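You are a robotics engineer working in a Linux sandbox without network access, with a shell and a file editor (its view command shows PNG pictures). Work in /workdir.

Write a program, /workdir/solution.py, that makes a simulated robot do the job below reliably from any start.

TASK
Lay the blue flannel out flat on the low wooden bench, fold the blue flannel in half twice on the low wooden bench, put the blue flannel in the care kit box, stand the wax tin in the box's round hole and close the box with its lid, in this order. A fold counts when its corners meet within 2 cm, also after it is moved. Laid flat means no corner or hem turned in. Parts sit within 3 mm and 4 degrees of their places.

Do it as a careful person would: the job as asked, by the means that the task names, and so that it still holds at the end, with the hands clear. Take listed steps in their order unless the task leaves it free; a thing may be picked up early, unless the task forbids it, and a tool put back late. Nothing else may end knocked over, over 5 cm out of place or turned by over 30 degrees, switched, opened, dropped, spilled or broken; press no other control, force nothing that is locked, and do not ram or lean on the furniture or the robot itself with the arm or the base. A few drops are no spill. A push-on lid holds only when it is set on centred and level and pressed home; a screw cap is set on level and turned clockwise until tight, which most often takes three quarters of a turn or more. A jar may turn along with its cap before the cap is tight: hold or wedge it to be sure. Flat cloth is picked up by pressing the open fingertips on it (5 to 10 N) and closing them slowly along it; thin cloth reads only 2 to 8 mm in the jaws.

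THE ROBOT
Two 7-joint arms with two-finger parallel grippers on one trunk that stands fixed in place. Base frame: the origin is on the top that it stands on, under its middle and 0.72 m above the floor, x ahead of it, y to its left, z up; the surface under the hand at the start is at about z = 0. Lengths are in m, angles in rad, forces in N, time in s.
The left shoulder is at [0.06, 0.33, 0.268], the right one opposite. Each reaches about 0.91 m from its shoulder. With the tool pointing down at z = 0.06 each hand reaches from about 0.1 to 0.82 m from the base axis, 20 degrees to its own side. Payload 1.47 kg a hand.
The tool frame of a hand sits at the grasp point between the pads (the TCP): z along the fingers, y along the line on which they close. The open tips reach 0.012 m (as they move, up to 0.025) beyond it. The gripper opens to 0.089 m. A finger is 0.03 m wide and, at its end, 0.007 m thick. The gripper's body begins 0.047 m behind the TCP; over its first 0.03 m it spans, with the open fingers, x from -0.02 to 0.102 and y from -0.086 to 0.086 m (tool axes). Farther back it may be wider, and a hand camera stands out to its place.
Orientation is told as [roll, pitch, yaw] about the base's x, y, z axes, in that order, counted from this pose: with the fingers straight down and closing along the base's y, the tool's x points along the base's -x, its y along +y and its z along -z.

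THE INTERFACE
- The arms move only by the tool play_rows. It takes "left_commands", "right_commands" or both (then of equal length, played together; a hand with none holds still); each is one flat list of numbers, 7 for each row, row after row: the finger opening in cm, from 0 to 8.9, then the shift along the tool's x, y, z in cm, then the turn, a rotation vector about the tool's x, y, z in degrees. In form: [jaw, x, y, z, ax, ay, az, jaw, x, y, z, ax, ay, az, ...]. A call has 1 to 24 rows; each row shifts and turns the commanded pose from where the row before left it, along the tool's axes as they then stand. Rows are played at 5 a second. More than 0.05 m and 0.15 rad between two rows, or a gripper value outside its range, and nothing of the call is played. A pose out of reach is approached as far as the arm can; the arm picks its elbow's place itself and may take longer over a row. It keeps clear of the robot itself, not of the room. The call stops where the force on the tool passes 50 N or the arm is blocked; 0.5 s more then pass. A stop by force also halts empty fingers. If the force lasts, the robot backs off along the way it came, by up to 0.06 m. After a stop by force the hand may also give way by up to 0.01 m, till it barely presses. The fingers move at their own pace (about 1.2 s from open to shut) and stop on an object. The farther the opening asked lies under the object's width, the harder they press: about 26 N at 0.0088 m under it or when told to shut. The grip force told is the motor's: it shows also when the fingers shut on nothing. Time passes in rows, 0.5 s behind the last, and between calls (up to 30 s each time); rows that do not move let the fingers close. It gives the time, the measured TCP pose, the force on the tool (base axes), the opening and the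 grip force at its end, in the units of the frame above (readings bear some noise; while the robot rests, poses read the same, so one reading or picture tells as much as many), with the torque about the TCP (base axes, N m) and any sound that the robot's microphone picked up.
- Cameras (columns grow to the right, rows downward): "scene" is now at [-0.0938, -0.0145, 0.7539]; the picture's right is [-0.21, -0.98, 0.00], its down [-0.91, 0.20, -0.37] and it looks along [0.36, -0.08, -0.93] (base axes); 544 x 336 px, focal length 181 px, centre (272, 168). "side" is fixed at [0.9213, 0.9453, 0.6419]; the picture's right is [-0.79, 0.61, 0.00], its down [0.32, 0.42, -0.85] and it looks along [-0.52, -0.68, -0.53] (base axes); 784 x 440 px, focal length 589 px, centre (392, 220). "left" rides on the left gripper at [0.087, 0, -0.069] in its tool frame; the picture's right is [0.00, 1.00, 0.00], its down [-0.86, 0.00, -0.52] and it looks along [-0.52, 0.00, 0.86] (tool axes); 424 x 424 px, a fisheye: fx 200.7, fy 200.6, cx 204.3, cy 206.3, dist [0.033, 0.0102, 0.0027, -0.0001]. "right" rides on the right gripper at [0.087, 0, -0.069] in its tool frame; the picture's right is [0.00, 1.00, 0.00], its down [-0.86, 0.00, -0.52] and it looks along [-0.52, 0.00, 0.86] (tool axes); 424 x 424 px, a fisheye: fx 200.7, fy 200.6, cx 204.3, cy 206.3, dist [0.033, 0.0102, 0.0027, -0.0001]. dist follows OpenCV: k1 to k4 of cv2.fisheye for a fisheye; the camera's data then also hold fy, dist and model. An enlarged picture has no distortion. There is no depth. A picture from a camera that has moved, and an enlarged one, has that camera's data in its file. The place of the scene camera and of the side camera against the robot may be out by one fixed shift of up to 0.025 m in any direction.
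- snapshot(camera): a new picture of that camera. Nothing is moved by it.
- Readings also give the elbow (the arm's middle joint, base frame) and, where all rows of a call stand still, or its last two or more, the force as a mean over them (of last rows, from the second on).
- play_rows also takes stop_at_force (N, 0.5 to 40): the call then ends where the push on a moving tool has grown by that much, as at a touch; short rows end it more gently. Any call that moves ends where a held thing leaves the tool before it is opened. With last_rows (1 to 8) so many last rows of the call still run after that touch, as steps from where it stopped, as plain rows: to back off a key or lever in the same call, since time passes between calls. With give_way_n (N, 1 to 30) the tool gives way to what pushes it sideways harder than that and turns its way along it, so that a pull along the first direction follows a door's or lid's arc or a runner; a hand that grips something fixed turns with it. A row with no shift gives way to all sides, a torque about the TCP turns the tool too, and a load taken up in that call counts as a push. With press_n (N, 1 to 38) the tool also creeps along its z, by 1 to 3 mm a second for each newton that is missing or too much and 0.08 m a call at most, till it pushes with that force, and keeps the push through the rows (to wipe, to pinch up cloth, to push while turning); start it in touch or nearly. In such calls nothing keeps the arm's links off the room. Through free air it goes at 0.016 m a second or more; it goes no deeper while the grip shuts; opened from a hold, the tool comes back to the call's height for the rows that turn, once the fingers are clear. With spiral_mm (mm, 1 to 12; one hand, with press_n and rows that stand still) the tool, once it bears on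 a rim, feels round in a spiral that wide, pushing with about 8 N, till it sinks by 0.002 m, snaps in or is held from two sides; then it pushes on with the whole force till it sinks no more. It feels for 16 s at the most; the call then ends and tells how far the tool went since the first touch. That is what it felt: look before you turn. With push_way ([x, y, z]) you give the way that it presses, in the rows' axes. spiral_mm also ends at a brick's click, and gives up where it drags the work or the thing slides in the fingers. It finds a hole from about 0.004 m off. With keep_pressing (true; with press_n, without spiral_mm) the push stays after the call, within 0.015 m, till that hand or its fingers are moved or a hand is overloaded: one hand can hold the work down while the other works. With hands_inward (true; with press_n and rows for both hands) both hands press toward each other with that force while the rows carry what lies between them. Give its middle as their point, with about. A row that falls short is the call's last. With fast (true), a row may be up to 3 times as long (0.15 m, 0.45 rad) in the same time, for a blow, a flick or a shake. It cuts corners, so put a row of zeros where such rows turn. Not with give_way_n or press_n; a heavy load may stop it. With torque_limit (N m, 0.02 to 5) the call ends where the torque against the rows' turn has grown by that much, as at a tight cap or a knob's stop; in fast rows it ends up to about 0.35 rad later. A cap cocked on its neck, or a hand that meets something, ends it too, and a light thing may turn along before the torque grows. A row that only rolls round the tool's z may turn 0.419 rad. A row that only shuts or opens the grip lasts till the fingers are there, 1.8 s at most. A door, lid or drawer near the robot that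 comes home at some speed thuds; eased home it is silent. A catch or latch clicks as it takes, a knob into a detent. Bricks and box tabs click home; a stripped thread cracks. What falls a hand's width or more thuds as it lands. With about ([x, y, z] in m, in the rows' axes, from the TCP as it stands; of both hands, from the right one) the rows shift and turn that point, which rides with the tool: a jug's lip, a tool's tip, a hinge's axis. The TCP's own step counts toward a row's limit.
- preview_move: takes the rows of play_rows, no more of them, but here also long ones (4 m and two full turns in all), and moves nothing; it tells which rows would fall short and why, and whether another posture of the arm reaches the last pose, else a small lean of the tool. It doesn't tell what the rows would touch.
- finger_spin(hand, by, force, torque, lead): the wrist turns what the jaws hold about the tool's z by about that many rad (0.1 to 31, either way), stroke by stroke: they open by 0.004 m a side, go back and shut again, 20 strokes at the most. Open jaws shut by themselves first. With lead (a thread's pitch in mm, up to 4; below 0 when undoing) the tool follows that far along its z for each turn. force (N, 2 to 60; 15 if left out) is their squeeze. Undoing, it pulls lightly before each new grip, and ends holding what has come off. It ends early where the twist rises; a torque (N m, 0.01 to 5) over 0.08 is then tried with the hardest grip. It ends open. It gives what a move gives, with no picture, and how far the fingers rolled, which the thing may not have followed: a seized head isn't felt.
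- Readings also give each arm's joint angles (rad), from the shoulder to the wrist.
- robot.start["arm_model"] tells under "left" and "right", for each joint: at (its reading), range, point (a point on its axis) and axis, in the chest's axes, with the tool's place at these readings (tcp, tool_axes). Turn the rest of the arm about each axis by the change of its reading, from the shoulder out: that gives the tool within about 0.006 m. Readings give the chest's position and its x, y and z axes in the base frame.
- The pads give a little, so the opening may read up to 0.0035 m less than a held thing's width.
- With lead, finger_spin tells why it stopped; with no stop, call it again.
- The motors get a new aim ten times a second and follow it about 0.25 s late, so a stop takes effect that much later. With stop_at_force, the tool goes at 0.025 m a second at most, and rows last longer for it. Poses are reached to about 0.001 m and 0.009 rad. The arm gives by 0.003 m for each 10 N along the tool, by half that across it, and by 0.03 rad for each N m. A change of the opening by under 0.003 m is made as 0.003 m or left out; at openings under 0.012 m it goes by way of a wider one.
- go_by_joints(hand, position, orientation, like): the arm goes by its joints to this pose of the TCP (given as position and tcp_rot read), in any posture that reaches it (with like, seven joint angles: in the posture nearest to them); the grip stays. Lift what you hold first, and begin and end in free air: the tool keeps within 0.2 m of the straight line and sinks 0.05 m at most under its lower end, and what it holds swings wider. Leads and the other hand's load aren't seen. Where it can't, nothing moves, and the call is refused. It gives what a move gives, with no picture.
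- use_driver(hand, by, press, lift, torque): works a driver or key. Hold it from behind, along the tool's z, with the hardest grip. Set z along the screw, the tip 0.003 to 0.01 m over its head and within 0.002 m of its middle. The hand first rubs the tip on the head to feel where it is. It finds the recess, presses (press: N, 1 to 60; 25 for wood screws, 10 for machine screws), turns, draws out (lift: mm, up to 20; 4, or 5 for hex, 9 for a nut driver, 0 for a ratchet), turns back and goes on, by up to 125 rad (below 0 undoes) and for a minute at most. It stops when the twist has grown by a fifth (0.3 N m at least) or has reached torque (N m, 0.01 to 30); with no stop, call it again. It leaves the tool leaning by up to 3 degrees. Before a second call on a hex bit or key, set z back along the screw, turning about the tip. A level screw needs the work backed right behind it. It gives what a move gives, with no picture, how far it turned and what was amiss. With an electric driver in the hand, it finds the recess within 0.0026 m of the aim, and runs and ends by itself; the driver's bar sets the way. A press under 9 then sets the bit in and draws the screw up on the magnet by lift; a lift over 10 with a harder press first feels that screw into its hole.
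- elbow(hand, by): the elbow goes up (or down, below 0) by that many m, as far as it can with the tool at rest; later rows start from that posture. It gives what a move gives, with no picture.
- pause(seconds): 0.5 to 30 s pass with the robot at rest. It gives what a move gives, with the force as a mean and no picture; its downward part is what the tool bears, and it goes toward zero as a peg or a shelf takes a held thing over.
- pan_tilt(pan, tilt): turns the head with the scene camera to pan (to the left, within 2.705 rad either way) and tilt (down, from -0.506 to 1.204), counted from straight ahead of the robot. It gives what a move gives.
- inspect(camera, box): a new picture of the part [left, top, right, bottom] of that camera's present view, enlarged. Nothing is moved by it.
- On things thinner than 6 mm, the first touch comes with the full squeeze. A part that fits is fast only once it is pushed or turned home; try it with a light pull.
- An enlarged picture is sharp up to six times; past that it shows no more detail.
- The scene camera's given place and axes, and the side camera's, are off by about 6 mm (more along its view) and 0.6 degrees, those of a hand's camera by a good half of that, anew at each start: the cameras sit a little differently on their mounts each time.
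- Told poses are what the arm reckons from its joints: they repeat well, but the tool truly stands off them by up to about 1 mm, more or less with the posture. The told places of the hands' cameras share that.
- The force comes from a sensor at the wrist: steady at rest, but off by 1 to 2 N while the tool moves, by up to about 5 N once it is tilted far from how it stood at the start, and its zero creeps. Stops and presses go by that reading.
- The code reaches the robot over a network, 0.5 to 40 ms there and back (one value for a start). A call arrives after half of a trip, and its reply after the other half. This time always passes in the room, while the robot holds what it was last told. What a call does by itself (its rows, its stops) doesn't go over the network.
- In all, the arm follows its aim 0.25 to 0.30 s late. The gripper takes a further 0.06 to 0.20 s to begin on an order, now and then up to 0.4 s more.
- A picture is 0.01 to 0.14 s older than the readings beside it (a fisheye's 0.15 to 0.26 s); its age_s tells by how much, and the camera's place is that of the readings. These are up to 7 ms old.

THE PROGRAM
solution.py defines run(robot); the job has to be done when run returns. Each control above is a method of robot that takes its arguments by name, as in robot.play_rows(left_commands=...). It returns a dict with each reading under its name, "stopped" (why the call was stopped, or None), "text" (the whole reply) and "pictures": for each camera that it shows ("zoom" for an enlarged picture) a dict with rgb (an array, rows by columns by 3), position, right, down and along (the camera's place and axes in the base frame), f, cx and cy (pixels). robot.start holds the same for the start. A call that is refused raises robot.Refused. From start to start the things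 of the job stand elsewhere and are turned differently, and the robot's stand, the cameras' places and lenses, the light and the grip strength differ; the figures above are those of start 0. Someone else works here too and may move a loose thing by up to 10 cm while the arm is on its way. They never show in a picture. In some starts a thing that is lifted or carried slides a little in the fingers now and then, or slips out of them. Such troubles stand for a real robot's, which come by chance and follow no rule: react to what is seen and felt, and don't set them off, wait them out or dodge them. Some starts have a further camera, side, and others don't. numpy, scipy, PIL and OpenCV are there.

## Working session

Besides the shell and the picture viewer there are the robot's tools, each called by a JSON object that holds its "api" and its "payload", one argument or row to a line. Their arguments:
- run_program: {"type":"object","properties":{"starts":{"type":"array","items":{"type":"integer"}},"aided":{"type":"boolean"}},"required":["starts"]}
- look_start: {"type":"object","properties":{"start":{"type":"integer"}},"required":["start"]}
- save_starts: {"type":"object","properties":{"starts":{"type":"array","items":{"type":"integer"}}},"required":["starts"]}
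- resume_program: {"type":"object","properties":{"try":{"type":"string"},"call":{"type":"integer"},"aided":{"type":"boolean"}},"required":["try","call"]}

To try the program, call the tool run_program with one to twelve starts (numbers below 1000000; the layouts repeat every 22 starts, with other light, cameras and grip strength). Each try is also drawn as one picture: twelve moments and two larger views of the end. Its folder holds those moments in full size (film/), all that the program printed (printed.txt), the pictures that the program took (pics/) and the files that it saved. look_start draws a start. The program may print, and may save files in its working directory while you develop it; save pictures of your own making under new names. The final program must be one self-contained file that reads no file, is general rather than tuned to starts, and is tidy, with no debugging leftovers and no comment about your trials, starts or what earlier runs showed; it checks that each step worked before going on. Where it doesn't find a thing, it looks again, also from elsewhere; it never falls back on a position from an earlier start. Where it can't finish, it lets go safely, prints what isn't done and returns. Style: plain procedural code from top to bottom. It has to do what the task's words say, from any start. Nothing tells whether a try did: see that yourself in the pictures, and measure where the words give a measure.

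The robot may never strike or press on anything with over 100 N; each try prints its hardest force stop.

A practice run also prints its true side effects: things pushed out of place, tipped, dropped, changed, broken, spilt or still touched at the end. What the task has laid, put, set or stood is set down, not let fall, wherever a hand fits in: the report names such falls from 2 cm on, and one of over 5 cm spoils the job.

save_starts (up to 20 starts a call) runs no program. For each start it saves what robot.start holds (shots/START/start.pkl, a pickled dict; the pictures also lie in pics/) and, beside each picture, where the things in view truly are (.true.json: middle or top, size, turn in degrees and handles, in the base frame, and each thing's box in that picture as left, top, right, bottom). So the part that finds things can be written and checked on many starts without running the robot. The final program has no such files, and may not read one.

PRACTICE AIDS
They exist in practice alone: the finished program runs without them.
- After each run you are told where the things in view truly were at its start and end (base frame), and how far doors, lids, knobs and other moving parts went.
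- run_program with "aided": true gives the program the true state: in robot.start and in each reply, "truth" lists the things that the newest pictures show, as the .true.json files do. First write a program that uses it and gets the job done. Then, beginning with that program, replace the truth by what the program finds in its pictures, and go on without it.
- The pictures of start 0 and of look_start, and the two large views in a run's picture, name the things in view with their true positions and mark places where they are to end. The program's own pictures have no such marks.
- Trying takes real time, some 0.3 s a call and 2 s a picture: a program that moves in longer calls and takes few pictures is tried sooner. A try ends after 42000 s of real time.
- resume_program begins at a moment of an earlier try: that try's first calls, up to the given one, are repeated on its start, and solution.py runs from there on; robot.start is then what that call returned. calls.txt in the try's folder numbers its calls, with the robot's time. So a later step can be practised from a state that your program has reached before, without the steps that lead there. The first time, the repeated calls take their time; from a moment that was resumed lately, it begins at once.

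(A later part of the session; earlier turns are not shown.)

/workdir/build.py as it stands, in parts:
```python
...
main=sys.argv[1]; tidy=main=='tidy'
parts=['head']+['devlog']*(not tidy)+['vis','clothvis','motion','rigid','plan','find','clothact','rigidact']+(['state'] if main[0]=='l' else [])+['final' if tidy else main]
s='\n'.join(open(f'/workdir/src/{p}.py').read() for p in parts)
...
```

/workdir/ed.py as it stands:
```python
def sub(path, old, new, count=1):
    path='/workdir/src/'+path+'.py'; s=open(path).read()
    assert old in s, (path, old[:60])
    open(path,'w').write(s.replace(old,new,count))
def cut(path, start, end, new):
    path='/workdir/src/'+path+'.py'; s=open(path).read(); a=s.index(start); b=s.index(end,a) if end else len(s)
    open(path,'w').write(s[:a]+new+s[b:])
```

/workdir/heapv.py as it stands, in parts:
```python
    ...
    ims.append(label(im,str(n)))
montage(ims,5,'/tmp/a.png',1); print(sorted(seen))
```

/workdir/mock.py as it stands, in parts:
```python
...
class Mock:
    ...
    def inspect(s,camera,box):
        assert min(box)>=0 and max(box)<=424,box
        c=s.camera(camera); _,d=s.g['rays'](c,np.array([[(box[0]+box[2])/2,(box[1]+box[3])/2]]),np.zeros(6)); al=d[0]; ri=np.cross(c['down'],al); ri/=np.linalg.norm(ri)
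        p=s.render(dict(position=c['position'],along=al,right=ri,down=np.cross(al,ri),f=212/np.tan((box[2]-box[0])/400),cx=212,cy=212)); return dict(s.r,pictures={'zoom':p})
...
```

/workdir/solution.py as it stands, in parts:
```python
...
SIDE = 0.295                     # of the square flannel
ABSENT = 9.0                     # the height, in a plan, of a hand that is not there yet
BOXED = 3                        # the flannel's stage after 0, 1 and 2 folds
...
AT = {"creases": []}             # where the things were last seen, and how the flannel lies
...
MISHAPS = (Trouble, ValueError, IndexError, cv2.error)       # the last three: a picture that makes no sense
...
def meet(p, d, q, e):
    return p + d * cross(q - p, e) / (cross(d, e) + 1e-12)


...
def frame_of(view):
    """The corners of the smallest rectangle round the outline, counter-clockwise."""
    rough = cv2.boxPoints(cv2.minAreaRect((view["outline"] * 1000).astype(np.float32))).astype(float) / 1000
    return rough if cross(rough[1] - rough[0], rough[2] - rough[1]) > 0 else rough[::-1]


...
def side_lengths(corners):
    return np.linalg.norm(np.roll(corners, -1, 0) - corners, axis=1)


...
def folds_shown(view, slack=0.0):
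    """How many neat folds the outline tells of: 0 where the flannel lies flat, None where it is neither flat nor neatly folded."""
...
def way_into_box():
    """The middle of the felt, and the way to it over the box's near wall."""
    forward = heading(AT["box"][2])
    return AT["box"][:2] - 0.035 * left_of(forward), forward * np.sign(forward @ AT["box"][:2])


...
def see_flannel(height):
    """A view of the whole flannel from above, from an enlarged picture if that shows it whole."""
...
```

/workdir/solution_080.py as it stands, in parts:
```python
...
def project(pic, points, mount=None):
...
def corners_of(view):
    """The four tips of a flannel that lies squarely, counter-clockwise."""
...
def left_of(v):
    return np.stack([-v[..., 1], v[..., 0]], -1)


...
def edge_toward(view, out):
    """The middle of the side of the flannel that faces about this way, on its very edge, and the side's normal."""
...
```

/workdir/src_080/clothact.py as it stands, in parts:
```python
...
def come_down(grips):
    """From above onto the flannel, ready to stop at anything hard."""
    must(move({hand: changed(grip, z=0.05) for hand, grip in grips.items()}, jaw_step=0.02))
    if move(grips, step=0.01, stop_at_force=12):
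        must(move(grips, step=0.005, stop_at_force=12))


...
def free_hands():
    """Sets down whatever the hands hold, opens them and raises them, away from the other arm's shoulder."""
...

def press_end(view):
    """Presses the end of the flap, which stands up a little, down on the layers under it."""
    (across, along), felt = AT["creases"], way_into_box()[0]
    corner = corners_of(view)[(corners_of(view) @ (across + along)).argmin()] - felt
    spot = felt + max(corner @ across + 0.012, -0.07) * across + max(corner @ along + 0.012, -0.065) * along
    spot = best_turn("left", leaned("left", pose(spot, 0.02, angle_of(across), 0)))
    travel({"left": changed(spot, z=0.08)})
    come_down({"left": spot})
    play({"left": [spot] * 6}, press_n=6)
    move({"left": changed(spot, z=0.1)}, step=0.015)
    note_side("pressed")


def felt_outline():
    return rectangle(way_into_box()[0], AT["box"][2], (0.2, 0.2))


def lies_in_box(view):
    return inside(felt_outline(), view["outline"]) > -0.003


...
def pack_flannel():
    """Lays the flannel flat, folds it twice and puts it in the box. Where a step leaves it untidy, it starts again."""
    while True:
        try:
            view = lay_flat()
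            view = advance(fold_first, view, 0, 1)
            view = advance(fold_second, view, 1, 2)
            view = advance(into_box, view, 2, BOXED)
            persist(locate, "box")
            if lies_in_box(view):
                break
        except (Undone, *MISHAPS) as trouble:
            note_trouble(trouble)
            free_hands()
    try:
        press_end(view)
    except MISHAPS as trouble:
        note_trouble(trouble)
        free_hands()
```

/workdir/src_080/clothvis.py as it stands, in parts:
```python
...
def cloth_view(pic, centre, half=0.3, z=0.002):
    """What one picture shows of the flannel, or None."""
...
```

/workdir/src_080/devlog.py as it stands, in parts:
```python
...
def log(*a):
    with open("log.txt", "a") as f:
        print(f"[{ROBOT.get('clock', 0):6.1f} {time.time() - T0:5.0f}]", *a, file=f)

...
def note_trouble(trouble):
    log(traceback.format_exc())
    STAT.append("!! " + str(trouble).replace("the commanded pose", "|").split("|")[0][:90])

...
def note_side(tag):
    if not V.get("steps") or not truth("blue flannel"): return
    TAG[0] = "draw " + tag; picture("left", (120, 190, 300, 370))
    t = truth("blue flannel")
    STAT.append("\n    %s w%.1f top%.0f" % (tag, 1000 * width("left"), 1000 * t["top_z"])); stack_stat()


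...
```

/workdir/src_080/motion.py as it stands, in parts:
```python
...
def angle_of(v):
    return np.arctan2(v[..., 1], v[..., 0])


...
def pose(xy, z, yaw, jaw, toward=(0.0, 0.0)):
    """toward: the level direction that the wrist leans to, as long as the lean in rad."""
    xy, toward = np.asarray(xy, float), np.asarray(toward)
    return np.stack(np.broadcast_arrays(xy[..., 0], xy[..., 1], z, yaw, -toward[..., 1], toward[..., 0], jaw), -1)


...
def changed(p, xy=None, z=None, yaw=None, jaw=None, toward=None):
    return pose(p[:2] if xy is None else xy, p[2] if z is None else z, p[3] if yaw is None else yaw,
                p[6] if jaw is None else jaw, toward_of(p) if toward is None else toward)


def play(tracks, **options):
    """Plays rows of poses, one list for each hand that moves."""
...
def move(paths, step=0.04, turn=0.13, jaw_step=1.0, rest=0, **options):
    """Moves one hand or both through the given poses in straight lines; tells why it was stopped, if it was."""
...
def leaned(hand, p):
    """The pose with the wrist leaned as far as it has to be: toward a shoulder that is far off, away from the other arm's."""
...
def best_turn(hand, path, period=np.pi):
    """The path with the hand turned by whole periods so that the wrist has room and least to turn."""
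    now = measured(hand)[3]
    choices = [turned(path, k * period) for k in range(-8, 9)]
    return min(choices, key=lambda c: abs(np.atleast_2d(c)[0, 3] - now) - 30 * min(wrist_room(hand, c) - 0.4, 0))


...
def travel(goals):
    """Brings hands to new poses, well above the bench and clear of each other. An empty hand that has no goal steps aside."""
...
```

```bash
cd /workdir; sed -n '/^def top_view/,/^def /p' src/vis.py; sed -n '/^def cloth_view/,/^def folds_shown/p' src/clothvis.py | head -90; sed -n '/^def way_into_box/,/^def /p' src/plan.py; sed -n '/^def frame(/,/^def /p' src/vis.py; ls runs/079_start242 | head; sed -n '/^def stack_stat/,/^def /p' src/devlog.py
cat > flap.py <<'EOF'
import glob,json,re,sys,pickle,numpy as np,cv2
from multiprocessing import Pool
import solution_080 as S
from PIL import Image
T80={264:[[608,154,6],[620,166,21],[610,153,20],[607,154,8]],266:[[621,235,18],[615,223,22],[618,215,15],[617,215,11]],267:[[609,198,6],[626,215,22],[612,197,18],[610,197,13]],268:[[615,224,6],[619,228,16],[613,223,18],[614,224,8]],269:[[583,180,6],[593,194,22],[586,179,23],[587,181,18]],271:[[611,227,6],[617,231,21],[612,227,19],[611,225,8]],272:[[613,203,6],[625,222,23],[614,205,22],[613,203,8]],273:[[616,228,6],[627,236,20],[615,226,14],[616,227,8]],274:[[621,145,6],[622,153,19],[615,142,16],[619,144,8]],275:[[613,221,6],[618,230,14],[610,219,20],[612,219,8]]}
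def load(f):
    p=json.load(open(f[:-4]+'.json')); p={k:(np.array(v) if isinstance(v,list) else v) for k,v in p.items()}; p['rgb']=np.array(Image.open(f).convert('RGB')); p['camera']='left'; p['hand']='left'; return p
def one(d):
    n=int(d.split('start')[1])
    if '080_' in d:
        if n not in T80: return None
        c=np.array(T80[n],float); a=np.array([.7071,.7071]); c=np.c_[-(c[:,:2]@a),c[:,:2]@[-.7071,.7071],c[:,2]]
    else:
        t=open(d+'/log.txt').read(); t=t[t.find('STAT'):]; ls=[l for l in t.split('\n') if re.match(r' *\d+s s3',l)]
        if not ls: return None
        c=np.array(re.findall(r'\d\((-?\d+) (-?\d+) z(-?\d+)\)',ls[-1])[:4],float)
    for f in sorted(glob.glob(d+'/pics/*zoom.png'),key=lambda f:-int(f.split('/')[-1].split('_')[0]))[:14]:
        p=load(f)
        try: v=S.cloth_view(p,np.array([.71,.2]),z=0.012)
        except Exception as e: print(f,repr(e)); continue
        if v and v['whole'] and 0.2<v['area']/S.SIDE**2<0.3 and v['centre'][0]>0.65: return d,c,f,v
if __name__=='__main__':
    ds=[d for k in('075','076','079','080') for d in sorted(glob.glob('runs/%s_start*'%k))]
    with Pool(4) as P: r=[x for x in P.map(one,ds) if x]
    pickle.dump(r,open('/tmp/flap.pkl','wb')); print(len(r))
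EOF
time timeout 120 python3 flap.py 2>&1 | tail -5
```

```text
def top_view(pic, centre, half, z, cell=0.001):
    """The picture laid on the plane at height z: image (rows along x, columns along y), valid mask, cell centres."""
    steps = (np.arange(int(round(2 * half / cell))) + 0.5) * cell - half
    x, y = np.meshgrid(centre[0] + steps, centre[1] + steps, indexing="ij")
    points = np.stack([x, y, np.full_like(x, z)], -1)
    uv = project(pic, points).astype(np.float32)
    image = cv2.remap(np.ascontiguousarray(pic["rgb"], np.float32), uv[..., 0], uv[..., 1], cv2.INTER_CUBIC)
    return np.clip(image, 0, 255), clear_view(pic, uv), points


def peak_offset(a, b, c):
def cloth_view(pic, centre, half=0.3, z=0.002):
    """What one picture shows of the flannel, or None."""
    image, valid, points = top_view(pic, centre, half, z)
    least_blue = -0.13
    if "box" in AT:
        least_blue = np.where(point_gaps(points[..., :2], footprint("box")) < 0.004, 0.06, least_blue)
    mask = cloth_mask(image, valid, least_blue)
    if mask.sum() < 3000:
        return None
    outline = outline_of(mask, points)
    cells = np.round((outline - points[0, 0, :2]) / 0.001).astype(int).clip(0, len(mask) - 1)
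    rim = cv2.erode(valid.astype(np.uint8), np.ones((7, 7)), borderValue=0)[cells[:, 0], cells[:, 1]] == 0
    return {"pic": pic, "eye": frame(pic)[0], "mask": mask, "points": points, "outline": outline, "rim": rim,
            "whole": not rim.any(), "area": mask.sum() * 1e-6, "centre": points[mask > 0][:, :2].mean(0)}


def straight_run(line, k, way):
    """The outline as it leaves its point k one way: a place on it, its direction, and for how many millimetres it is straight."""
    middle, direction, _ = fit_line(line[(k + way * np.arange(3, 17)) % len(line)])
    for length in range(20, 64, 4):
        longer = fit_line(line[(k + way * np.arange(3, length + 1)) % len(line)])
        if longer[2] > 0.0006 + 4e-6 * length:
            return middle, direction, length - 4
        if length <= 32:
            middle, direction, _ = longer
    return middle, direction, 60


def tips_of(view):
    """The pointed places of the outline, each with the two hems that leave it, counter-clockwise first."""
    line = view["outline"]
    back, ahead = line - np.roll(line, 9, 0), np.roll(line, -9, 0) - line
    turn = np.arctan2(cross(back, ahead), (back * ahead).sum(1))
    tips = []
    for k in np.flatnonzero((turn > 0.65) & (turn == maximum_filter1d(turn, 17, mode="wrap")) & ~view["rim"]):
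        (p, d, run_d), (q, e, run_e) = straight_run(line, k, 1), straight_run(line, k, -1)
        point, angle = meet(p, d, q, e), np.degrees(np.arccos(np.clip(d @ e, -1, 1)))
        blunt = np.linalg.norm(point - line[k])
        doubt = max(angle - 95, 0) / 25 + 600 * min(blunt, 0.01) - min(run_d, run_e) / 60
        tips.append({"point": point if blunt < 0.008 else line[k], "hems": np.array([d, e]), "runs": (run_d, run_e), "doubt": doubt, "eye": view["eye"]})
    return tips


def crossing(eyes, points):
    """Where the rays from these eyes through these points of the bench meet, and by how much they miss each other."""
    ways = np.c_[points, np.full(len(points), 0.002)] - eyes
    ways /= np.linalg.norm(ways, axis=1)[:, None]
    across = np.eye(3) - ways[:, :, None] * ways[:, None]
    point = np.linalg.solve(across.sum(0) + np.diag([0, 0, 1e-4]), np.einsum("kij,kj->i", across, eyes))
    return point, np.linalg.norm(np.einsum("kij,kj->ki", across, point - eyes), axis=1).max()


def likely_corners(views):
    """The tips that several views show, the least doubtful first: a true corner lies on the bench, square and with straight
    hems, and the end of a fold doesn't."""
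    groups = []
    for tip in sorted((tip for view in views for tip in tips_of(view)), key=lambda tip: tip["doubt"]):
        for group in groups:
            if (np.linalg.norm(group[0]["point"] - tip["point"]) < 0.014 and unit(group[0]["hems"].sum(0)) @ unit(tip["hems"].sum(0)) > 0.7
                    and not any(np.allclose(known["eye"], tip["eye"]) for known in group)):
                group.append(tip)
                break
        else:
            groups.append([tip])
    corners = []
    for group in (group for group in groups if len(group) > 1):
        every = {key: np.array([tip[key] for tip in group]) for key in group[0]}
        point, miss = crossing(every["eye"], every["point"])
        doubt = np.median(every["doubt"]) + 250 * np.clip(point[2], 0.002, 0.014) + 500 * miss + len(views) - len(group) - 1
        corners.append({"point": point[:2], "hems": np.array([unit(hem) for hem in np.median(every["hems"], 0)]),
                        "runs": np.median(every["runs"], 0), "doubt": doubt})
    return sorted(corners, key=lambda corner: corner["doubt"])


def neighbours(corners, outline):
    """Pairs of corners that one hem may join, the likeliest first; each corner's side tells which of its hems that is."""
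    line = gaussian_filter1d(outline, 4.0, axis=0, mode="wrap")
    at = [np.linalg.norm(line - corner["point"], axis=1).argmin() for corner in corners]
    pairs = []
    for (a, start), (b, end) in permutations(zip(corners, at), 2):
        count, chord = (end - start) % len(line), b["point"] - a["point"]
        path = np.vstack([a["point"], np.roll(line, -start, 0)[:count + 1], b["point"]])
        length, apart = np.linalg.norm(np.diff(path, axis=0), axis=1).sum(), np.linalg.norm(chord)
        straight = ramp(apart, 0.22, 0.27) * ramp(np.abs(cross(unit(chord), path - a["point"])).max(), 0.035, 0.015)
        passed = sum(max(3.5 - corner["doubt"], 0) for corner, k in zip(corners, at) if 15 < (k - start) % len(line) < count - 15)
        misfit = max(length - 0.305, 0) * 60 + max(0.22 - length, 0) * 30 + max(apart - 0.3, 0) * 200
        pairs.append((a["doubt"] + b["doubt"] + misfit + passed - 3 * straight, dict(a, side=0), dict(b, side=1)))
    return sorted(pairs, key=lambda pair: pair[0])


def way_into_box():
    """The middle of the felt, and the way to it over the box's near wall."""
    forward = heading(AT["box"][2])
    return AT["box"][:2] - 0.035 * left_of(forward), forward * np.sign(forward @ AT["box"][:2])


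def landing_places(grips):
def frame(pic, mount=None):
    """Place and axes (columns: right, down, along) of a picture's camera, with the mount's error taken out."""
    axes = np.stack([pic["right"], pic["down"], pic["along"]], 1)
    if mount is None:
        mount = MOUNT.get(pic.get("camera"), np.zeros(6))
    return pic["position"] + axes @ mount[:3], axes @ Rot.from_rotvec(mount[3:]).as_matrix()


def bend(pic, t):
calls.txt
events.pkl
film
film.png
log.txt
moves.txt
pics
printed.txt
solution.py
def stack_stat(view=None):
    if view: STAT.append("L%.0f" % (1000 * side_lengths(frame_of(view)).max()))
    t = truth("blue flannel")
    if t:
        oc = np.array(t["own_corners"])
        q = 1000 * (oc[:, :2] - oc[:, :2].mean(0))
        w, c = AT["creases"][-1], AT["creases"][0]
        STAT.append(" ".join("%d(%.0f %.0f z%.0f)" % (k, -q[k] @ w, -q[k] @ c, 1000 * oc[k, 2]) for k in range(4)))

def note_view(hand, tag):
4
real	0m10.720s
user	0m16.316s
sys	0m3.835s
```

```bash
cd /workdir; python3 - <<'EOF'
s=open('flap.py').read()
s=s.replace("from PIL import Image\n","from PIL import Image\n_m=S.cloth_mask\nS.cloth_mask=lambda image,valid,least: _m(image,valid,0.06)\n")
open('flap.py','w').write(s)
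EOF
time timeout 120 python3 flap.py 2>&1 | tail -3
cat > flap2.py <<'EOF'
import pickle,numpy as np,cv2
import solution_080 as S
r=pickle.load(open('/tmp/flap.pkl','rb'))
r.sort(key=lambda x:x[1][1,0]-x[1][[0,2,3],0].max())
tiles=[]
for d,c,f,v in r:
    a=np.array([.7071,.7071]); end,out=S.edge_toward(v,-a); cs=S.corners_of(v); l=-S.left_of(out)
    u,w=np.meshgrid(np.arange(-0.015,0.055,0.0005),np.arange(-0.085,0.085,0.0005))
    pts=np.dstack([end+(-u[...,None])*out+w[...,None]*l,np.full_like(u,0.012)])
    uv=S.project(v['pic'],pts).astype(np.float32)
    im=cv2.remap(v['pic']['rgb'],uv[...,0],uv[...,1],cv2.INTER_LINEAR).astype(float)
    im=np.clip(im*170/np.median(im[100:240,60:,2]),0,255).astype(np.uint8).copy()
    cv2.putText(im,d[5:8]+' '+d[-3:],(40,14),0,0.45,(255,255,0),1); cv2.putText(im,'%d %d'%(c[1,0]-c[[0,3],0].max(),c[1,0]-c[2,0]),(50,32),0,0.55,(255,255,0),1)
    tiles.append(im)
while len(tiles)%12: tiles.append(tiles[0]*0)
W=np.vstack([np.hstack(tiles[i:i+12]) for i in range(0,len(tiles),12)])
cv2.imwrite('/tmp/a.png',W[...,::-1]); print(W.shape)
EOF
python3 flap2.py
```

```text
44
(1360, 1680, 3)
real	0m4.418s
user	0m5.758s
sys	0m1.885s
```

View /tmp/a.png

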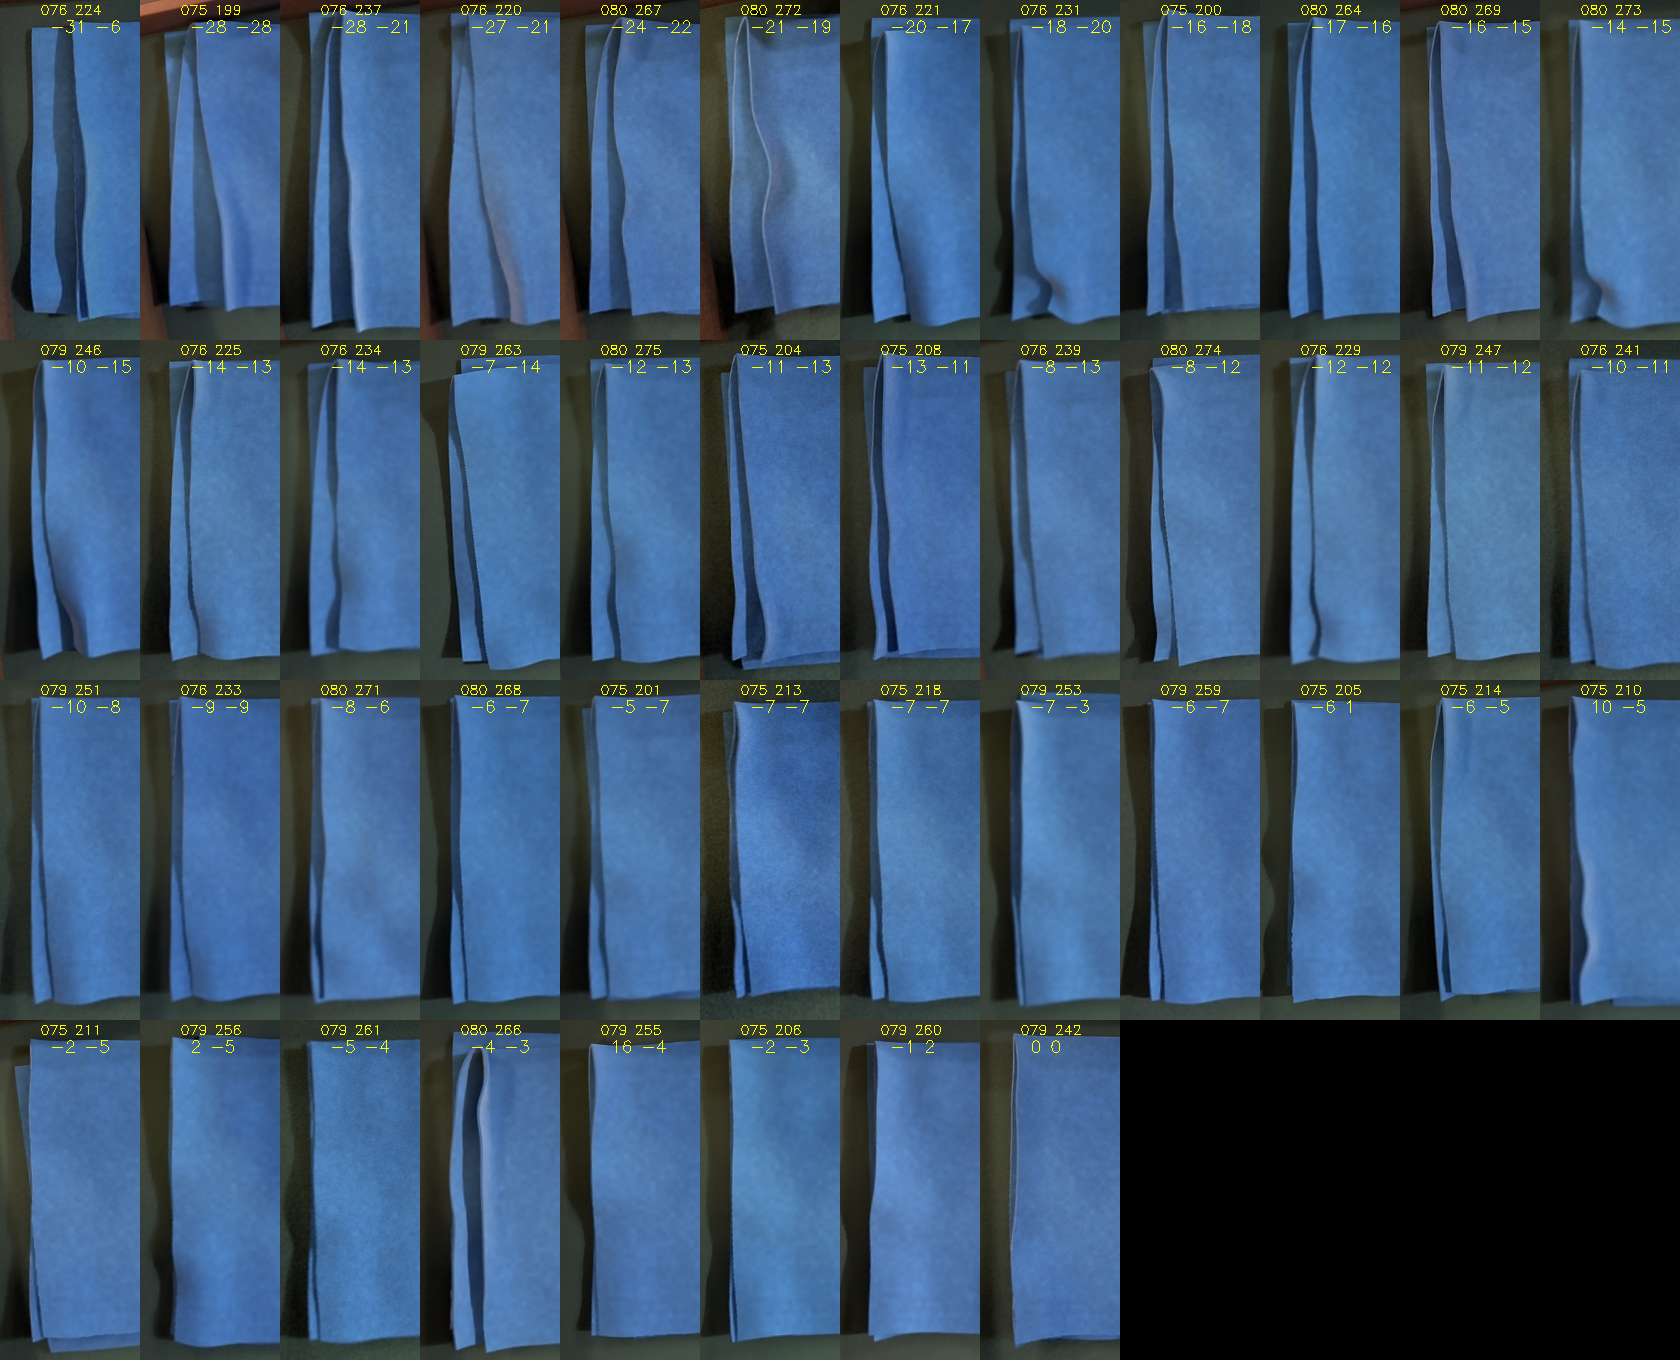

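```bash
cd /workdir; cat > /tmp/e.py <<'EOF'
from ed import *
cut("clothact", "def press_end(view):", "def felt_outline():", '''def open_corner(view):
    """The corner of the twice folded flannel at which its own four corners meet."""
    return corners_of(view)[(corners_of(view) @ sum(AT["creases"])).argmin()]


def shortfall(view):
    """How far the top layer ends short of the others at the open corner: its edge is the last sharp step from shadow to light."""
    side, end = (-edge_toward(view, -way)[1] for way in AT["creases"])
    inward, beside = np.arange(0.003, 0.04, 0.0005), np.arange(0.005, 0.013, 0.001)
    points = open_corner(view) + inward[:, None, None] * end + beside[:, None] * side
    uv = project(view["pic"], np.dstack([points, np.full(points.shape[:2], 0.012)]))
    light = np.log(map_coordinates(view["pic"]["rgb"].sum(2, dtype=float), [uv[..., 1], uv[..., 0]], order=1) + 9).mean(1)
    step = gaussian_filter1d(light, 1.5, order=1)
    edges = (step == maximum_filter1d(step, 7)) & (step > max(0.4 * step[6:].max(), 0.012))
    return inward[edges].max(initial=0.0)


def press_end(view, draw):
    """Presses the end of the top layer, which stands up a little, down on the layers under it, and draws it that far out."""
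    (across, along), felt = AT["creases"], way_into_box()[0]
    corner = open_corner(view) - felt
    spot = felt + max(corner @ across + 0.012, -0.07) * across + max(corner @ along + 0.012, -0.065) * along
    spot = best_turn("left", leaned("left", pose(spot, 0.02, angle_of(across), 0)))
    start = changed(spot, xy=spot[:2] + draw * along)
    travel({"left": changed(start, z=0.08)})
    come_down({"left": start})
    play({"left": [start] * 6 + list(np.linspace(start, spot, 8 * (draw > 0)))}, press_n=4.5 if draw else 6)
    move({"left": changed(spot, z=0.1)}, step=0.015)
    note_side("pressed")


def even_up(view):
    """Presses the flannel's open end, drawing a short top layer out for as long as that helps. Tells whether the corners meet."""
    short = shortfall(view)
    for _ in range(3):
        try:
            press_end(view, short * (short > UNEVEN))
        except MISHAPS as trouble:
            note_trouble(trouble)
            free_hands()
        if short <= UNEVEN:
            return True
        view = see_flannel(0.26)
        before, short = short, shortfall(view)
        if not UNEVEN < short < before - 0.003:
            break
    return short < 0.022 and folds_shown(view) == 2


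''')
s=open("src/clothact.py").read()
old=s[s.index('            if lies_in_box(view):\n                break'):]
sub("clothact", old, '''            if lies_in_box(view) and even_up(view):
                return
        except (Undone, *MISHAPS) as trouble:
            note_trouble(trouble)
            free_hands()
''')
sub("head", "ABSENT = 9.0 ", "UNEVEN = 0.014                   # layers that end farther apart than this are drawn even\nABSENT = 9.0 ")
EOF
PYTHONPATH=. python3 /tmp/e.py; python3 build.py tidy 1800; cat > flap3.py <<'EOF'
import pickle,numpy as np
import solution as S
r=pickle.load(open('/tmp/flap.pkl','rb'))
S.AT['creases']=[np.array([.7071,-.7071]),np.array([.7071,.7071])]
rows=[]
for d,c,f,v in r:
    top=0 if d.endswith('266') else 1
    rows.append((c[:,0].max()-c[top,0],1000*S.shortfall(v),d[5:8]+' '+d[-3:],S.folds_shown(v),1000*S.side_lengths(S.frame_of(v)).max()))
for x in sorted(rows): print('%.0f  meas %.1f  %s  folds %s L%.0f'%x)
EOF
python3 flap3.py; sed -n 86,124p src/motion.py
```

```text
0  meas 0.0  079 242  folds 2 L157
1  meas 0.0  079 260  folds 2 L151
3  meas 15.0  075 206  folds 2 L153
4  meas 5.0  079 255  folds 2 L154
5  meas 0.0  079 256  folds 2 L158
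5  meas 4.5  075 210  folds 2 L159
5  meas 7.0  075 211  folds 2 L158
5  meas 7.0  079 261  folds 2 L153
6  meas 0.0  075 205  folds 2 L152
6  meas 7.0  075 214  folds 2 L152
7  meas 4.5  079 253  folds 2 L158
7  meas 8.0  079 259  folds 2 L154
7  meas 9.0  075 213  folds 2 L149
7  meas 10.0  075 218  folds 2 L154
7  meas 11.0  075 201  folds 2 L158
8  meas 9.5  080 268  folds 2 L156
8  meas 6.5  080 271  folds 2 L154
9  meas 20.0  076 233  folds 2 L154
10  meas 11.5  079 251  folds 2 L155
11  meas 13.5  076 241  folds 2 L157
12  meas 14.5  079 247  folds 2 L150
12  meas 15.5  076 229  folds 2 L158
13  meas 13.5  080 274  folds 2 L156
13  meas 13.0  075 208  folds 2 L155
13  meas 15.5  075 204  folds 2 L159
13  meas 15.5  076 239  folds 2 L154
13  meas 15.5  080 275  folds 2 L154
14  meas 12.5  079 263  folds 2 L158
14  meas 16.0  076 234  folds 2 L150
14  meas 16.5  076 225  folds 2 L152
15  meas 24.5  079 246  folds 2 L155
16  meas 15.5  080 273  folds 2 L156
17  meas 18.5  080 269  folds 2 L151
17  meas 16.0  080 266  folds 2 L161
18  meas 18.0  080 264  folds 2 L154
18  meas 19.5  075 200  folds 2 L155
20  meas 20.5  076 231  folds 2 L155
20  meas 28.5  076 221  folds 2 L155
22  meas 21.0  080 272  folds 2 L153
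24  meas 22.5  080 267  folds 2 L155
27  meas 30.5  076 220  folds 2 L162
28  meas 22.5  076 237  folds 2 L163
28  meas 30.0  075 199  folds 2 L153
31  meas 28.0  076 224  folds 2 L163
def play(tracks, **options):
    """Plays rows of poses, one list for each hand that moves."""
    rows = {}
    for hand, track in tracks.items():
        track = [measured(hand)] + list(track)
        axes = [tool_axes(p) for p in track]
        tcp = [p[:3] - TIP * a[:, 2] for p, a in zip(track, axes)]
        rows[hand] = [[np.clip(track[k + 1][6], 0, OPEN) * 100, *(axes[k].T @ (tcp[k + 1] - tcp[k]) * 100),
                       *Rot.from_matrix(axes[k].T @ axes[k + 1]).as_rotvec(degrees=True)] for k in range(len(track) - 1)]
    for first in range(0, len(rows[hand]), 24):
        part = {hand: np.round(r[first:first + 24], 4) for hand, r in rows.items()}
        reply = call("play_rows", **{hand + "_commands": r.ravel().tolist() for hand, r in part.items()}, **options)
        JAW.update({hand: r[-1, 0] / 100 for hand, r in part.items()})
        if reply["stopped"]:
            log("stopped", reply["stopped"])
            return reply["stopped"]
    for hand, track in tracks.items():
        if np.linalg.norm((measured(hand) - track[-1])[:3]) > 0.012 and "press_n" not in options:
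            log("fell short", hand, track[-1], reply["text"])
            return "the %s hand fell short" % hand
    return None


def move(paths, step=0.04, turn=0.13, jaw_step=1.0, rest=0, **options):
    """Moves one hand or both through the given poses in straight lines; tells why it was stopped, if it was."""
    paths = {hand: np.vstack([measured(hand), path]) for hand, path in paths.items()}
    tracks = {hand: [] for hand in paths}
    steps = np.broadcast_to(step, len(next(iter(paths.values()))) - 1)
    for k, length in enumerate(steps):
        count = 1
        for path in paths.values():
            d = path[k + 1] - path[k]
            count = max(count, np.linalg.norm(d[:3]) / length, np.linalg.norm(d[3:6]) / turn, abs(d[6]) / jaw_step)
        count = int(np.ceil(count - 1e-6))
        for hand, path in paths.items():
            tracks[hand] += list(np.linspace(path[k], path[k + 1], count + 1)[1:])
    return play({hand: track + track[-1:] * rest for hand, track in tracks.items()}, **options)
```

```bash
cd /workdir; cat > flap4.py <<'EOF'
import pickle,numpy as np,glob,inspect
import solution as S, flap
_m=S.cloth_mask
S.cloth_mask=lambda image,valid,least: _m(image,valid,0.06)
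r=pickle.load(open('/tmp/flap.pkl','rb'))
S.AT['creases']=[np.array([.7071,-.7071]),np.array([.7071,.7071])]
src=inspect.getsource(S.shortfall)
true=np.array([c[:,0].max()-c[0 if d.endswith('266') else 1,0] for d,c,f,v in r])
for share in (0.4,0.55,0.7):
  for least in (0.012,0.02,0.03):
    for band in ("0.005, 0.013","0.004, 0.009"):
        ns=dict(vars(S)); exec(src.replace("0.4 * step","%g * step"%share).replace("max(), 0.012))","max(), %g))"%least).replace("0.005, 0.013",band),ns)
        m=np.array([1000*ns['shortfall'](v) for d,c,f,v in r]); e=m-true
        print(share,least,band,'med %.1f rms %.1f'%(np.median(e),np.sqrt((e**2).mean())),[(int(t),int(x)) for t,x in zip(true,m) if abs(x-t)>5.5])
print("after the press, plain pictures")
for (d,c,f,v),t in zip(r,true):
    if d[5:8] not in('075','080'): continue
    n=int(f.split('/')[-1].split('_')[0])
    later=sorted((g for g in glob.glob(d+'/pics/*left.png') if int(g.split('/')[-1].split('_')[0])>n),key=lambda g:int(g.split('/')[-1].split('_')[0]))
    w=S.cloth_view(flap.load(later[1]),np.array([.71,.2]),z=0.012)
    print(d[-3:],'%.0f'%t,'%.0f'%(1000*S.shortfall(w)) if w else None,end=' | ')
EOF
python3 flap4.py
```

```text
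0.4 0.012 0.005, 0.013 med 1.5 rms 3.9 [(6, 0), (3, 15), (20, 28), (9, 20), (15, 24)]
0.4 0.012 0.004, 0.009 med 1.9 rms 6.4 [(6, 0), (3, 15), (9, 22), (0, 32), (15, 24), (7, 16)]
0.4 0.02 0.005, 0.013 med 1.2 rms 3.1 [(6, 0), (20, 28), (15, 24)]
0.4 0.02 0.004, 0.009 med 1.0 rms 2.8 [(6, 0), (15, 24)]
0.4 0.03 0.005, 0.013 med 1.2 rms 3.1 [(6, 0), (20, 28), (15, 24)]
0.4 0.03 0.004, 0.009 med 1.0 rms 3.0 [(6, 0), (9, 0), (15, 24)]
0.55 0.012 0.005, 0.013 med 1.5 rms 3.6 [(6, 0), (3, 15), (20, 28), (15, 24)]
0.55 0.012 0.004, 0.009 med 1.9 rms 6.4 [(6, 0), (3, 15), (9, 22), (0, 32), (15, 24), (7, 16)]
0.55 0.02 0.005, 0.013 med 1.2 rms 3.1 [(6, 0), (20, 28), (15, 24)]
0.55 0.02 0.004, 0.009 med 1.0 rms 2.8 [(6, 0), (15, 24)]
0.55 0.03 0.005, 0.013 med 1.2 rms 3.1 [(6, 0), (20, 28), (15, 24)]
0.55 0.03 0.004, 0.009 med 1.0 rms 3.0 [(6, 0), (9, 0), (15, 24)]
0.7 0.012 0.005, 0.013 med 1.5 rms 3.6 [(6, 0), (3, 15), (20, 28), (15, 24)]
0.7 0.012 0.004, 0.009 med 1.6 rms 5.9 [(6, 0), (3, 15), (0, 32), (15, 24)]
0.7 0.02 0.005, 0.013 med 1.2 rms 3.1 [(6, 0), (20, 28), (15, 24)]
0.7 0.02 0.004, 0.009 med 1.0 rms 2.8 [(6, 0), (15, 24)]
0.7 0.03 0.005, 0.013 med 1.2 rms 3.1 [(6, 0), (20, 28), (15, 24)]
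0.7 0.03 0.004, 0.009 med 1.0 rms 3.0 [(6, 0), (9, 0), (15, 24)]
after the press, plain pictures
199 28 0 | 200 18 22 | 201 7 4 | 204 13 14 | 205 6 4 | 206 3 4 | 208 13 14 | 210 5 4 | 211 5 4 | 213 7 16 | 214 6 8 | 218 7 4 | 264 18 19 | 266 17 18 | 267 24 24 | 268 8 4 | 269 17 20 | 271 8 11 | 272 22 22 | 273 16 24 | 274 13 13 | 275 13 4 | 
```

```bash
cd /workdir; cat > /tmp/e.py <<'EOF'
from ed import *
sub("clothact", "np.arange(0.005, 0.013, 0.001)", "np.arange(0.004, 0.0095, 0.001)")
sub("clothact", "max(0.4 * step[6:].max(), 0.012)", "max(0.5 * step[6:].max(), 0.022)")
sub("clothact", "return short < 0.022 and folds_shown(view) == 2", "return short < 0.023 and lies_in_box(view)")
sub("head", "UNEVEN = 0.014 ", "UNEVEN = 0.0155")
EOF
PYTHONPATH=. python3 /tmp/e.py; python3 build.py tidy 1800; python3 flap3.py | awk '{printf "%s/%s ", $1, $3}'; echo; diff solution_080.py solution.py; sed -n '60,200p' mock.py | tail -40
```

```text
0/0.0 1/0.0 3/4.0 4/5.0 5/0.0 5/4.5 5/7.0 5/7.0 6/0.0 6/7.0 7/5.0 7/8.0 7/9.0 7/10.0 7/11.0 8/9.5 8/6.5 9/13.0 10/11.5 11/13.5 12/14.5 12/15.0 13/13.5 13/13.5 13/15.0 13/15.5 13/15.5 14/13.0 14/16.0 14/16.5 15/24.5 16/15.0 17/18.5 17/16.5 18/18.0 18/20.0 20/20.0 20/20.0 22/21.0 24/22.5 27/30.5 28/22.5 28/30.0 31/28.5 
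15a16
> UNEVEN = 0.0155                  # layers that end farther apart than this are drawn even
18c19
< PATIENCE = 520                  # s; after this the flannel isn't laid out again
---
> PATIENCE = 1800                  # s; after this the flannel isn't laid out again
1755,1756c1756,1774
< def press_end(view):
<     """Presses the end of the flap, which stands up a little, down on the layers under it."""
---
> def open_corner(view):
>     """The corner of the twice folded flannel at which its own four corners meet."""
>     return corners_of(view)[(corners_of(view) @ sum(AT["creases"])).argmin()]
> 
> 
> def shortfall(view):
>     """How far the top layer ends short of the others at the open corner: its edge is the last sharp step from shadow to light."""
>     side, end = (-edge_toward(view, -way)[1] for way in AT["creases"])
>     inward, beside = np.arange(0.003, 0.04, 0.0005), np.arange(0.004, 0.0095, 0.001)
>     points = open_corner(view) + inward[:, None, None] * end + beside[:, None] * side
>     uv = project(view["pic"], np.dstack([points, np.full(points.shape[:2], 0.012)]))
>     light = np.log(map_coordinates(view["pic"]["rgb"].sum(2, dtype=float), [uv[..., 1], uv[..., 0]], order=1) + 9).mean(1)
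>     step = gaussian_filter1d(light, 1.5, order=1)
>     edges = (step == maximum_filter1d(step, 7)) & (step > max(0.5 * step[6:].max(), 0.022))
>     return inward[edges].max(initial=0.0)
> 
> 
> def press_end(view, draw):
>     """Presses the end of the top layer, which stands up a little, down on the layers under it, and draws it that far out."""
1758c1776
<     corner = corners_of(view)[(corners_of(view) @ (across + along)).argmin()] - felt
---
>     corner = open_corner(view) - felt
1761,1763c1779,1782
<     travel({"left": changed(spot, z=0.08)})
<     come_down({"left": spot})
<     play({"left": [spot] * 6}, press_n=6)
---
>     start = changed(spot, xy=spot[:2] + draw * along)
>     travel({"left": changed(start, z=0.08)})
>     come_down({"left": start})
>     play({"left": [start] * 6 + list(np.linspace(start, spot, 8 * (draw > 0)))}, press_n=4.5 if draw else 6)
1766a1786,1802
> def even_up(view):
>     """Presses the flannel's open end, drawing a short top layer out for as long as that helps. Tells whether the corners meet."""
>     short = shortfall(view)
>     for _ in range(3):
>         try:
>             press_end(view, short * (short > UNEVEN))
>         except MISHAPS:
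>             free_hands()
>         if short <= UNEVEN:
>             return True
>         view = see_flannel(0.26)
>         before, short = short, shortfall(view)
>         if not UNEVEN < short < before - 0.003:
>             break
>     return short < 0.023 and lies_in_box(view)
> 
> 
1854,1855c1890,1891
<             if lies_in_box(view):
<                 break
---
>             if lies_in_box(view) and even_up(view):
>                 return
1858,1861d1893
<     try:
<         press_end(view)
<     except MISHAPS:
<         free_hands()
        eye,d=s.g['rays'](c,np.stack(np.meshgrid(np.arange(424.),np.arange(424.)),-1),np.zeros(6)); d[...,2]=np.minimum(d[...,2],-1e-3)
        at=lambda z:(eye+d*((z-eye[2])/d[...,2:]))[...,:2]
        def loc(p,z): q=at(z+p[3])-p[:2]; return q@H(p[2]),q@H(p[2]+np.pi/2)
        ij=((at(0)+.5)*1000).astype(int)%1600; im=TEX[ij[...,0],ij[...,1]][...,None]*np.array([160,120,90.])
        u,v=loc(s.box,.005); ins=(abs(u)<.106)&(abs(v)<.141); im[ins]=(65,80,65); im[ins&(v>.065)]=(130,75,55)
        u,v=loc(s.box,.015); im[(abs(u)<.106)&(abs(v-.103)<.038)&(np.hypot(u,v-.1)>.027)]=(225,185,115)
        q=at(.002); e=np.roll(s.cloth,-1,0)-s.cloth; cr=np.array([e[k,0]*(q[...,1]-s.cloth[k,1])-e[k,1]*(q[...,0]-s.cloth[k,0]) for k in range(4)])
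        im[(cr>0).all(0)|(cr<0).all(0)]=(70,120,190)
        for z in np.linspace(0.005,.044,12):
            u,v=loc(s.box,z); o=np.maximum(abs(u)-.106,abs(v)-.141); im[(o<0)&(o>-.006)]=(130,75,55)
        u,v=loc(s.tin,.032); im[np.hypot(u,v)<.026]=(150,140,135); im[np.hypot(u,v)<.0205]=(110,100,97)
        u,v=loc(s.lid,.01); im[(abs(u)<.106)&(abs(v)<.141)]=(225,185,115)
        u,v=loc(s.lid,.025); im[np.hypot(u,v)<.01]=(170,120,20)
        s.tell(); return dict(c,rgb=np.clip(cv2.GaussianBlur(im,(0,0),.7),0,255).astype(np.uint8))
    def snapshot(s,camera): p=s.render(s.camera(camera)); return dict(s.r,pictures={camera:p})
    def inspect(s,camera,box):
        assert min(box)>=0 and max(box)<=424,box
        c=s.camera(camera); _,d=s.g['rays'](c,np.array([[(box[0]+box[2])/2,(box[1]+box[3])/2]]),np.zeros(6)); al=d[0]; ri=np.cross(c['down'],al); ri/=np.linalg.norm(ri)
        p=s.render(dict(position=c['position'],along=al,right=ri,down=np.cross(al,ri),f=212/np.tan((box[2]-box[0])/400),cx=212,cy=212)); return dict(s.r,pictures={'zoom':p})
def hook(g,m):
    def after(name,f):
        o=g[name]
        def w(*a,**k): r=o(*a,**k); f(r,*a); m.tell(); return r
        g[name]=w
    AT=g['AT']; ang=g['angle_of']
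    def sp(r,plan): m.own=None; m.cloth=rect(plan['centre'],ang(plan['along']),.296,.28)
    def st(r,*a): m.cloth=rect(m.cloth.mean(0),ang(m.cloth[0]-m.cloth[1]),.296,.296); m.cloth[[1,3]]+=(m.cloth.mean(0)-m.cloth[[1,3]])*.02;m.cloth[[0,2]]-=(m.cloth.mean(0)-m.cloth[[0,2]])*.02
    def fo(r,*a): m.cloth=rect(AT["flannel"],ang(AT["creases"][-1]),.148,.296 if len(AT["creases"])==1 else .15); m.own=m.cloth[[1,2,2,1]] if len(AT["creases"])==1 else None
    def bo(r,*a): m.cloth=rect(m.box[:2]+.035*H(-np.pi/4),m.box[2],.15,.15)
    after('lay_out',sp); after('fold_first',fo); after('fold_second',fo); after('into_box',bo); after('smooth',st)
    o=g['second_corner']
    def sc(first,corner,near,bite):
        p=corner['point']; d=(near-p)/np.linalg.norm(near-p); n=np.array([-d[1],d[0]])*(1-2*corner['side'])*.12
        m.cloth=np.array([p,p+.26*d,p+.26*d+n,p+n]); m.tell(); return o(first,corner,near,bite)
    g['second_corner']=sc
if __name__=='__main__':
    for i in sys.argv[1:]:
        os.makedirs('/tmp/mock'+i,exist_ok=True);os.chdir('/tmp/mock'+i)
        if os.path.exists('log.txt'): os.remove('log.txt')
        g={};exec(compile(open('/workdir/solution.py').read(),'/workdir/solution.py','exec'),g);m=Mock(int(i));m.g=g;hook(g,m);g['run'](m);print(i,*g['STAT'])
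```

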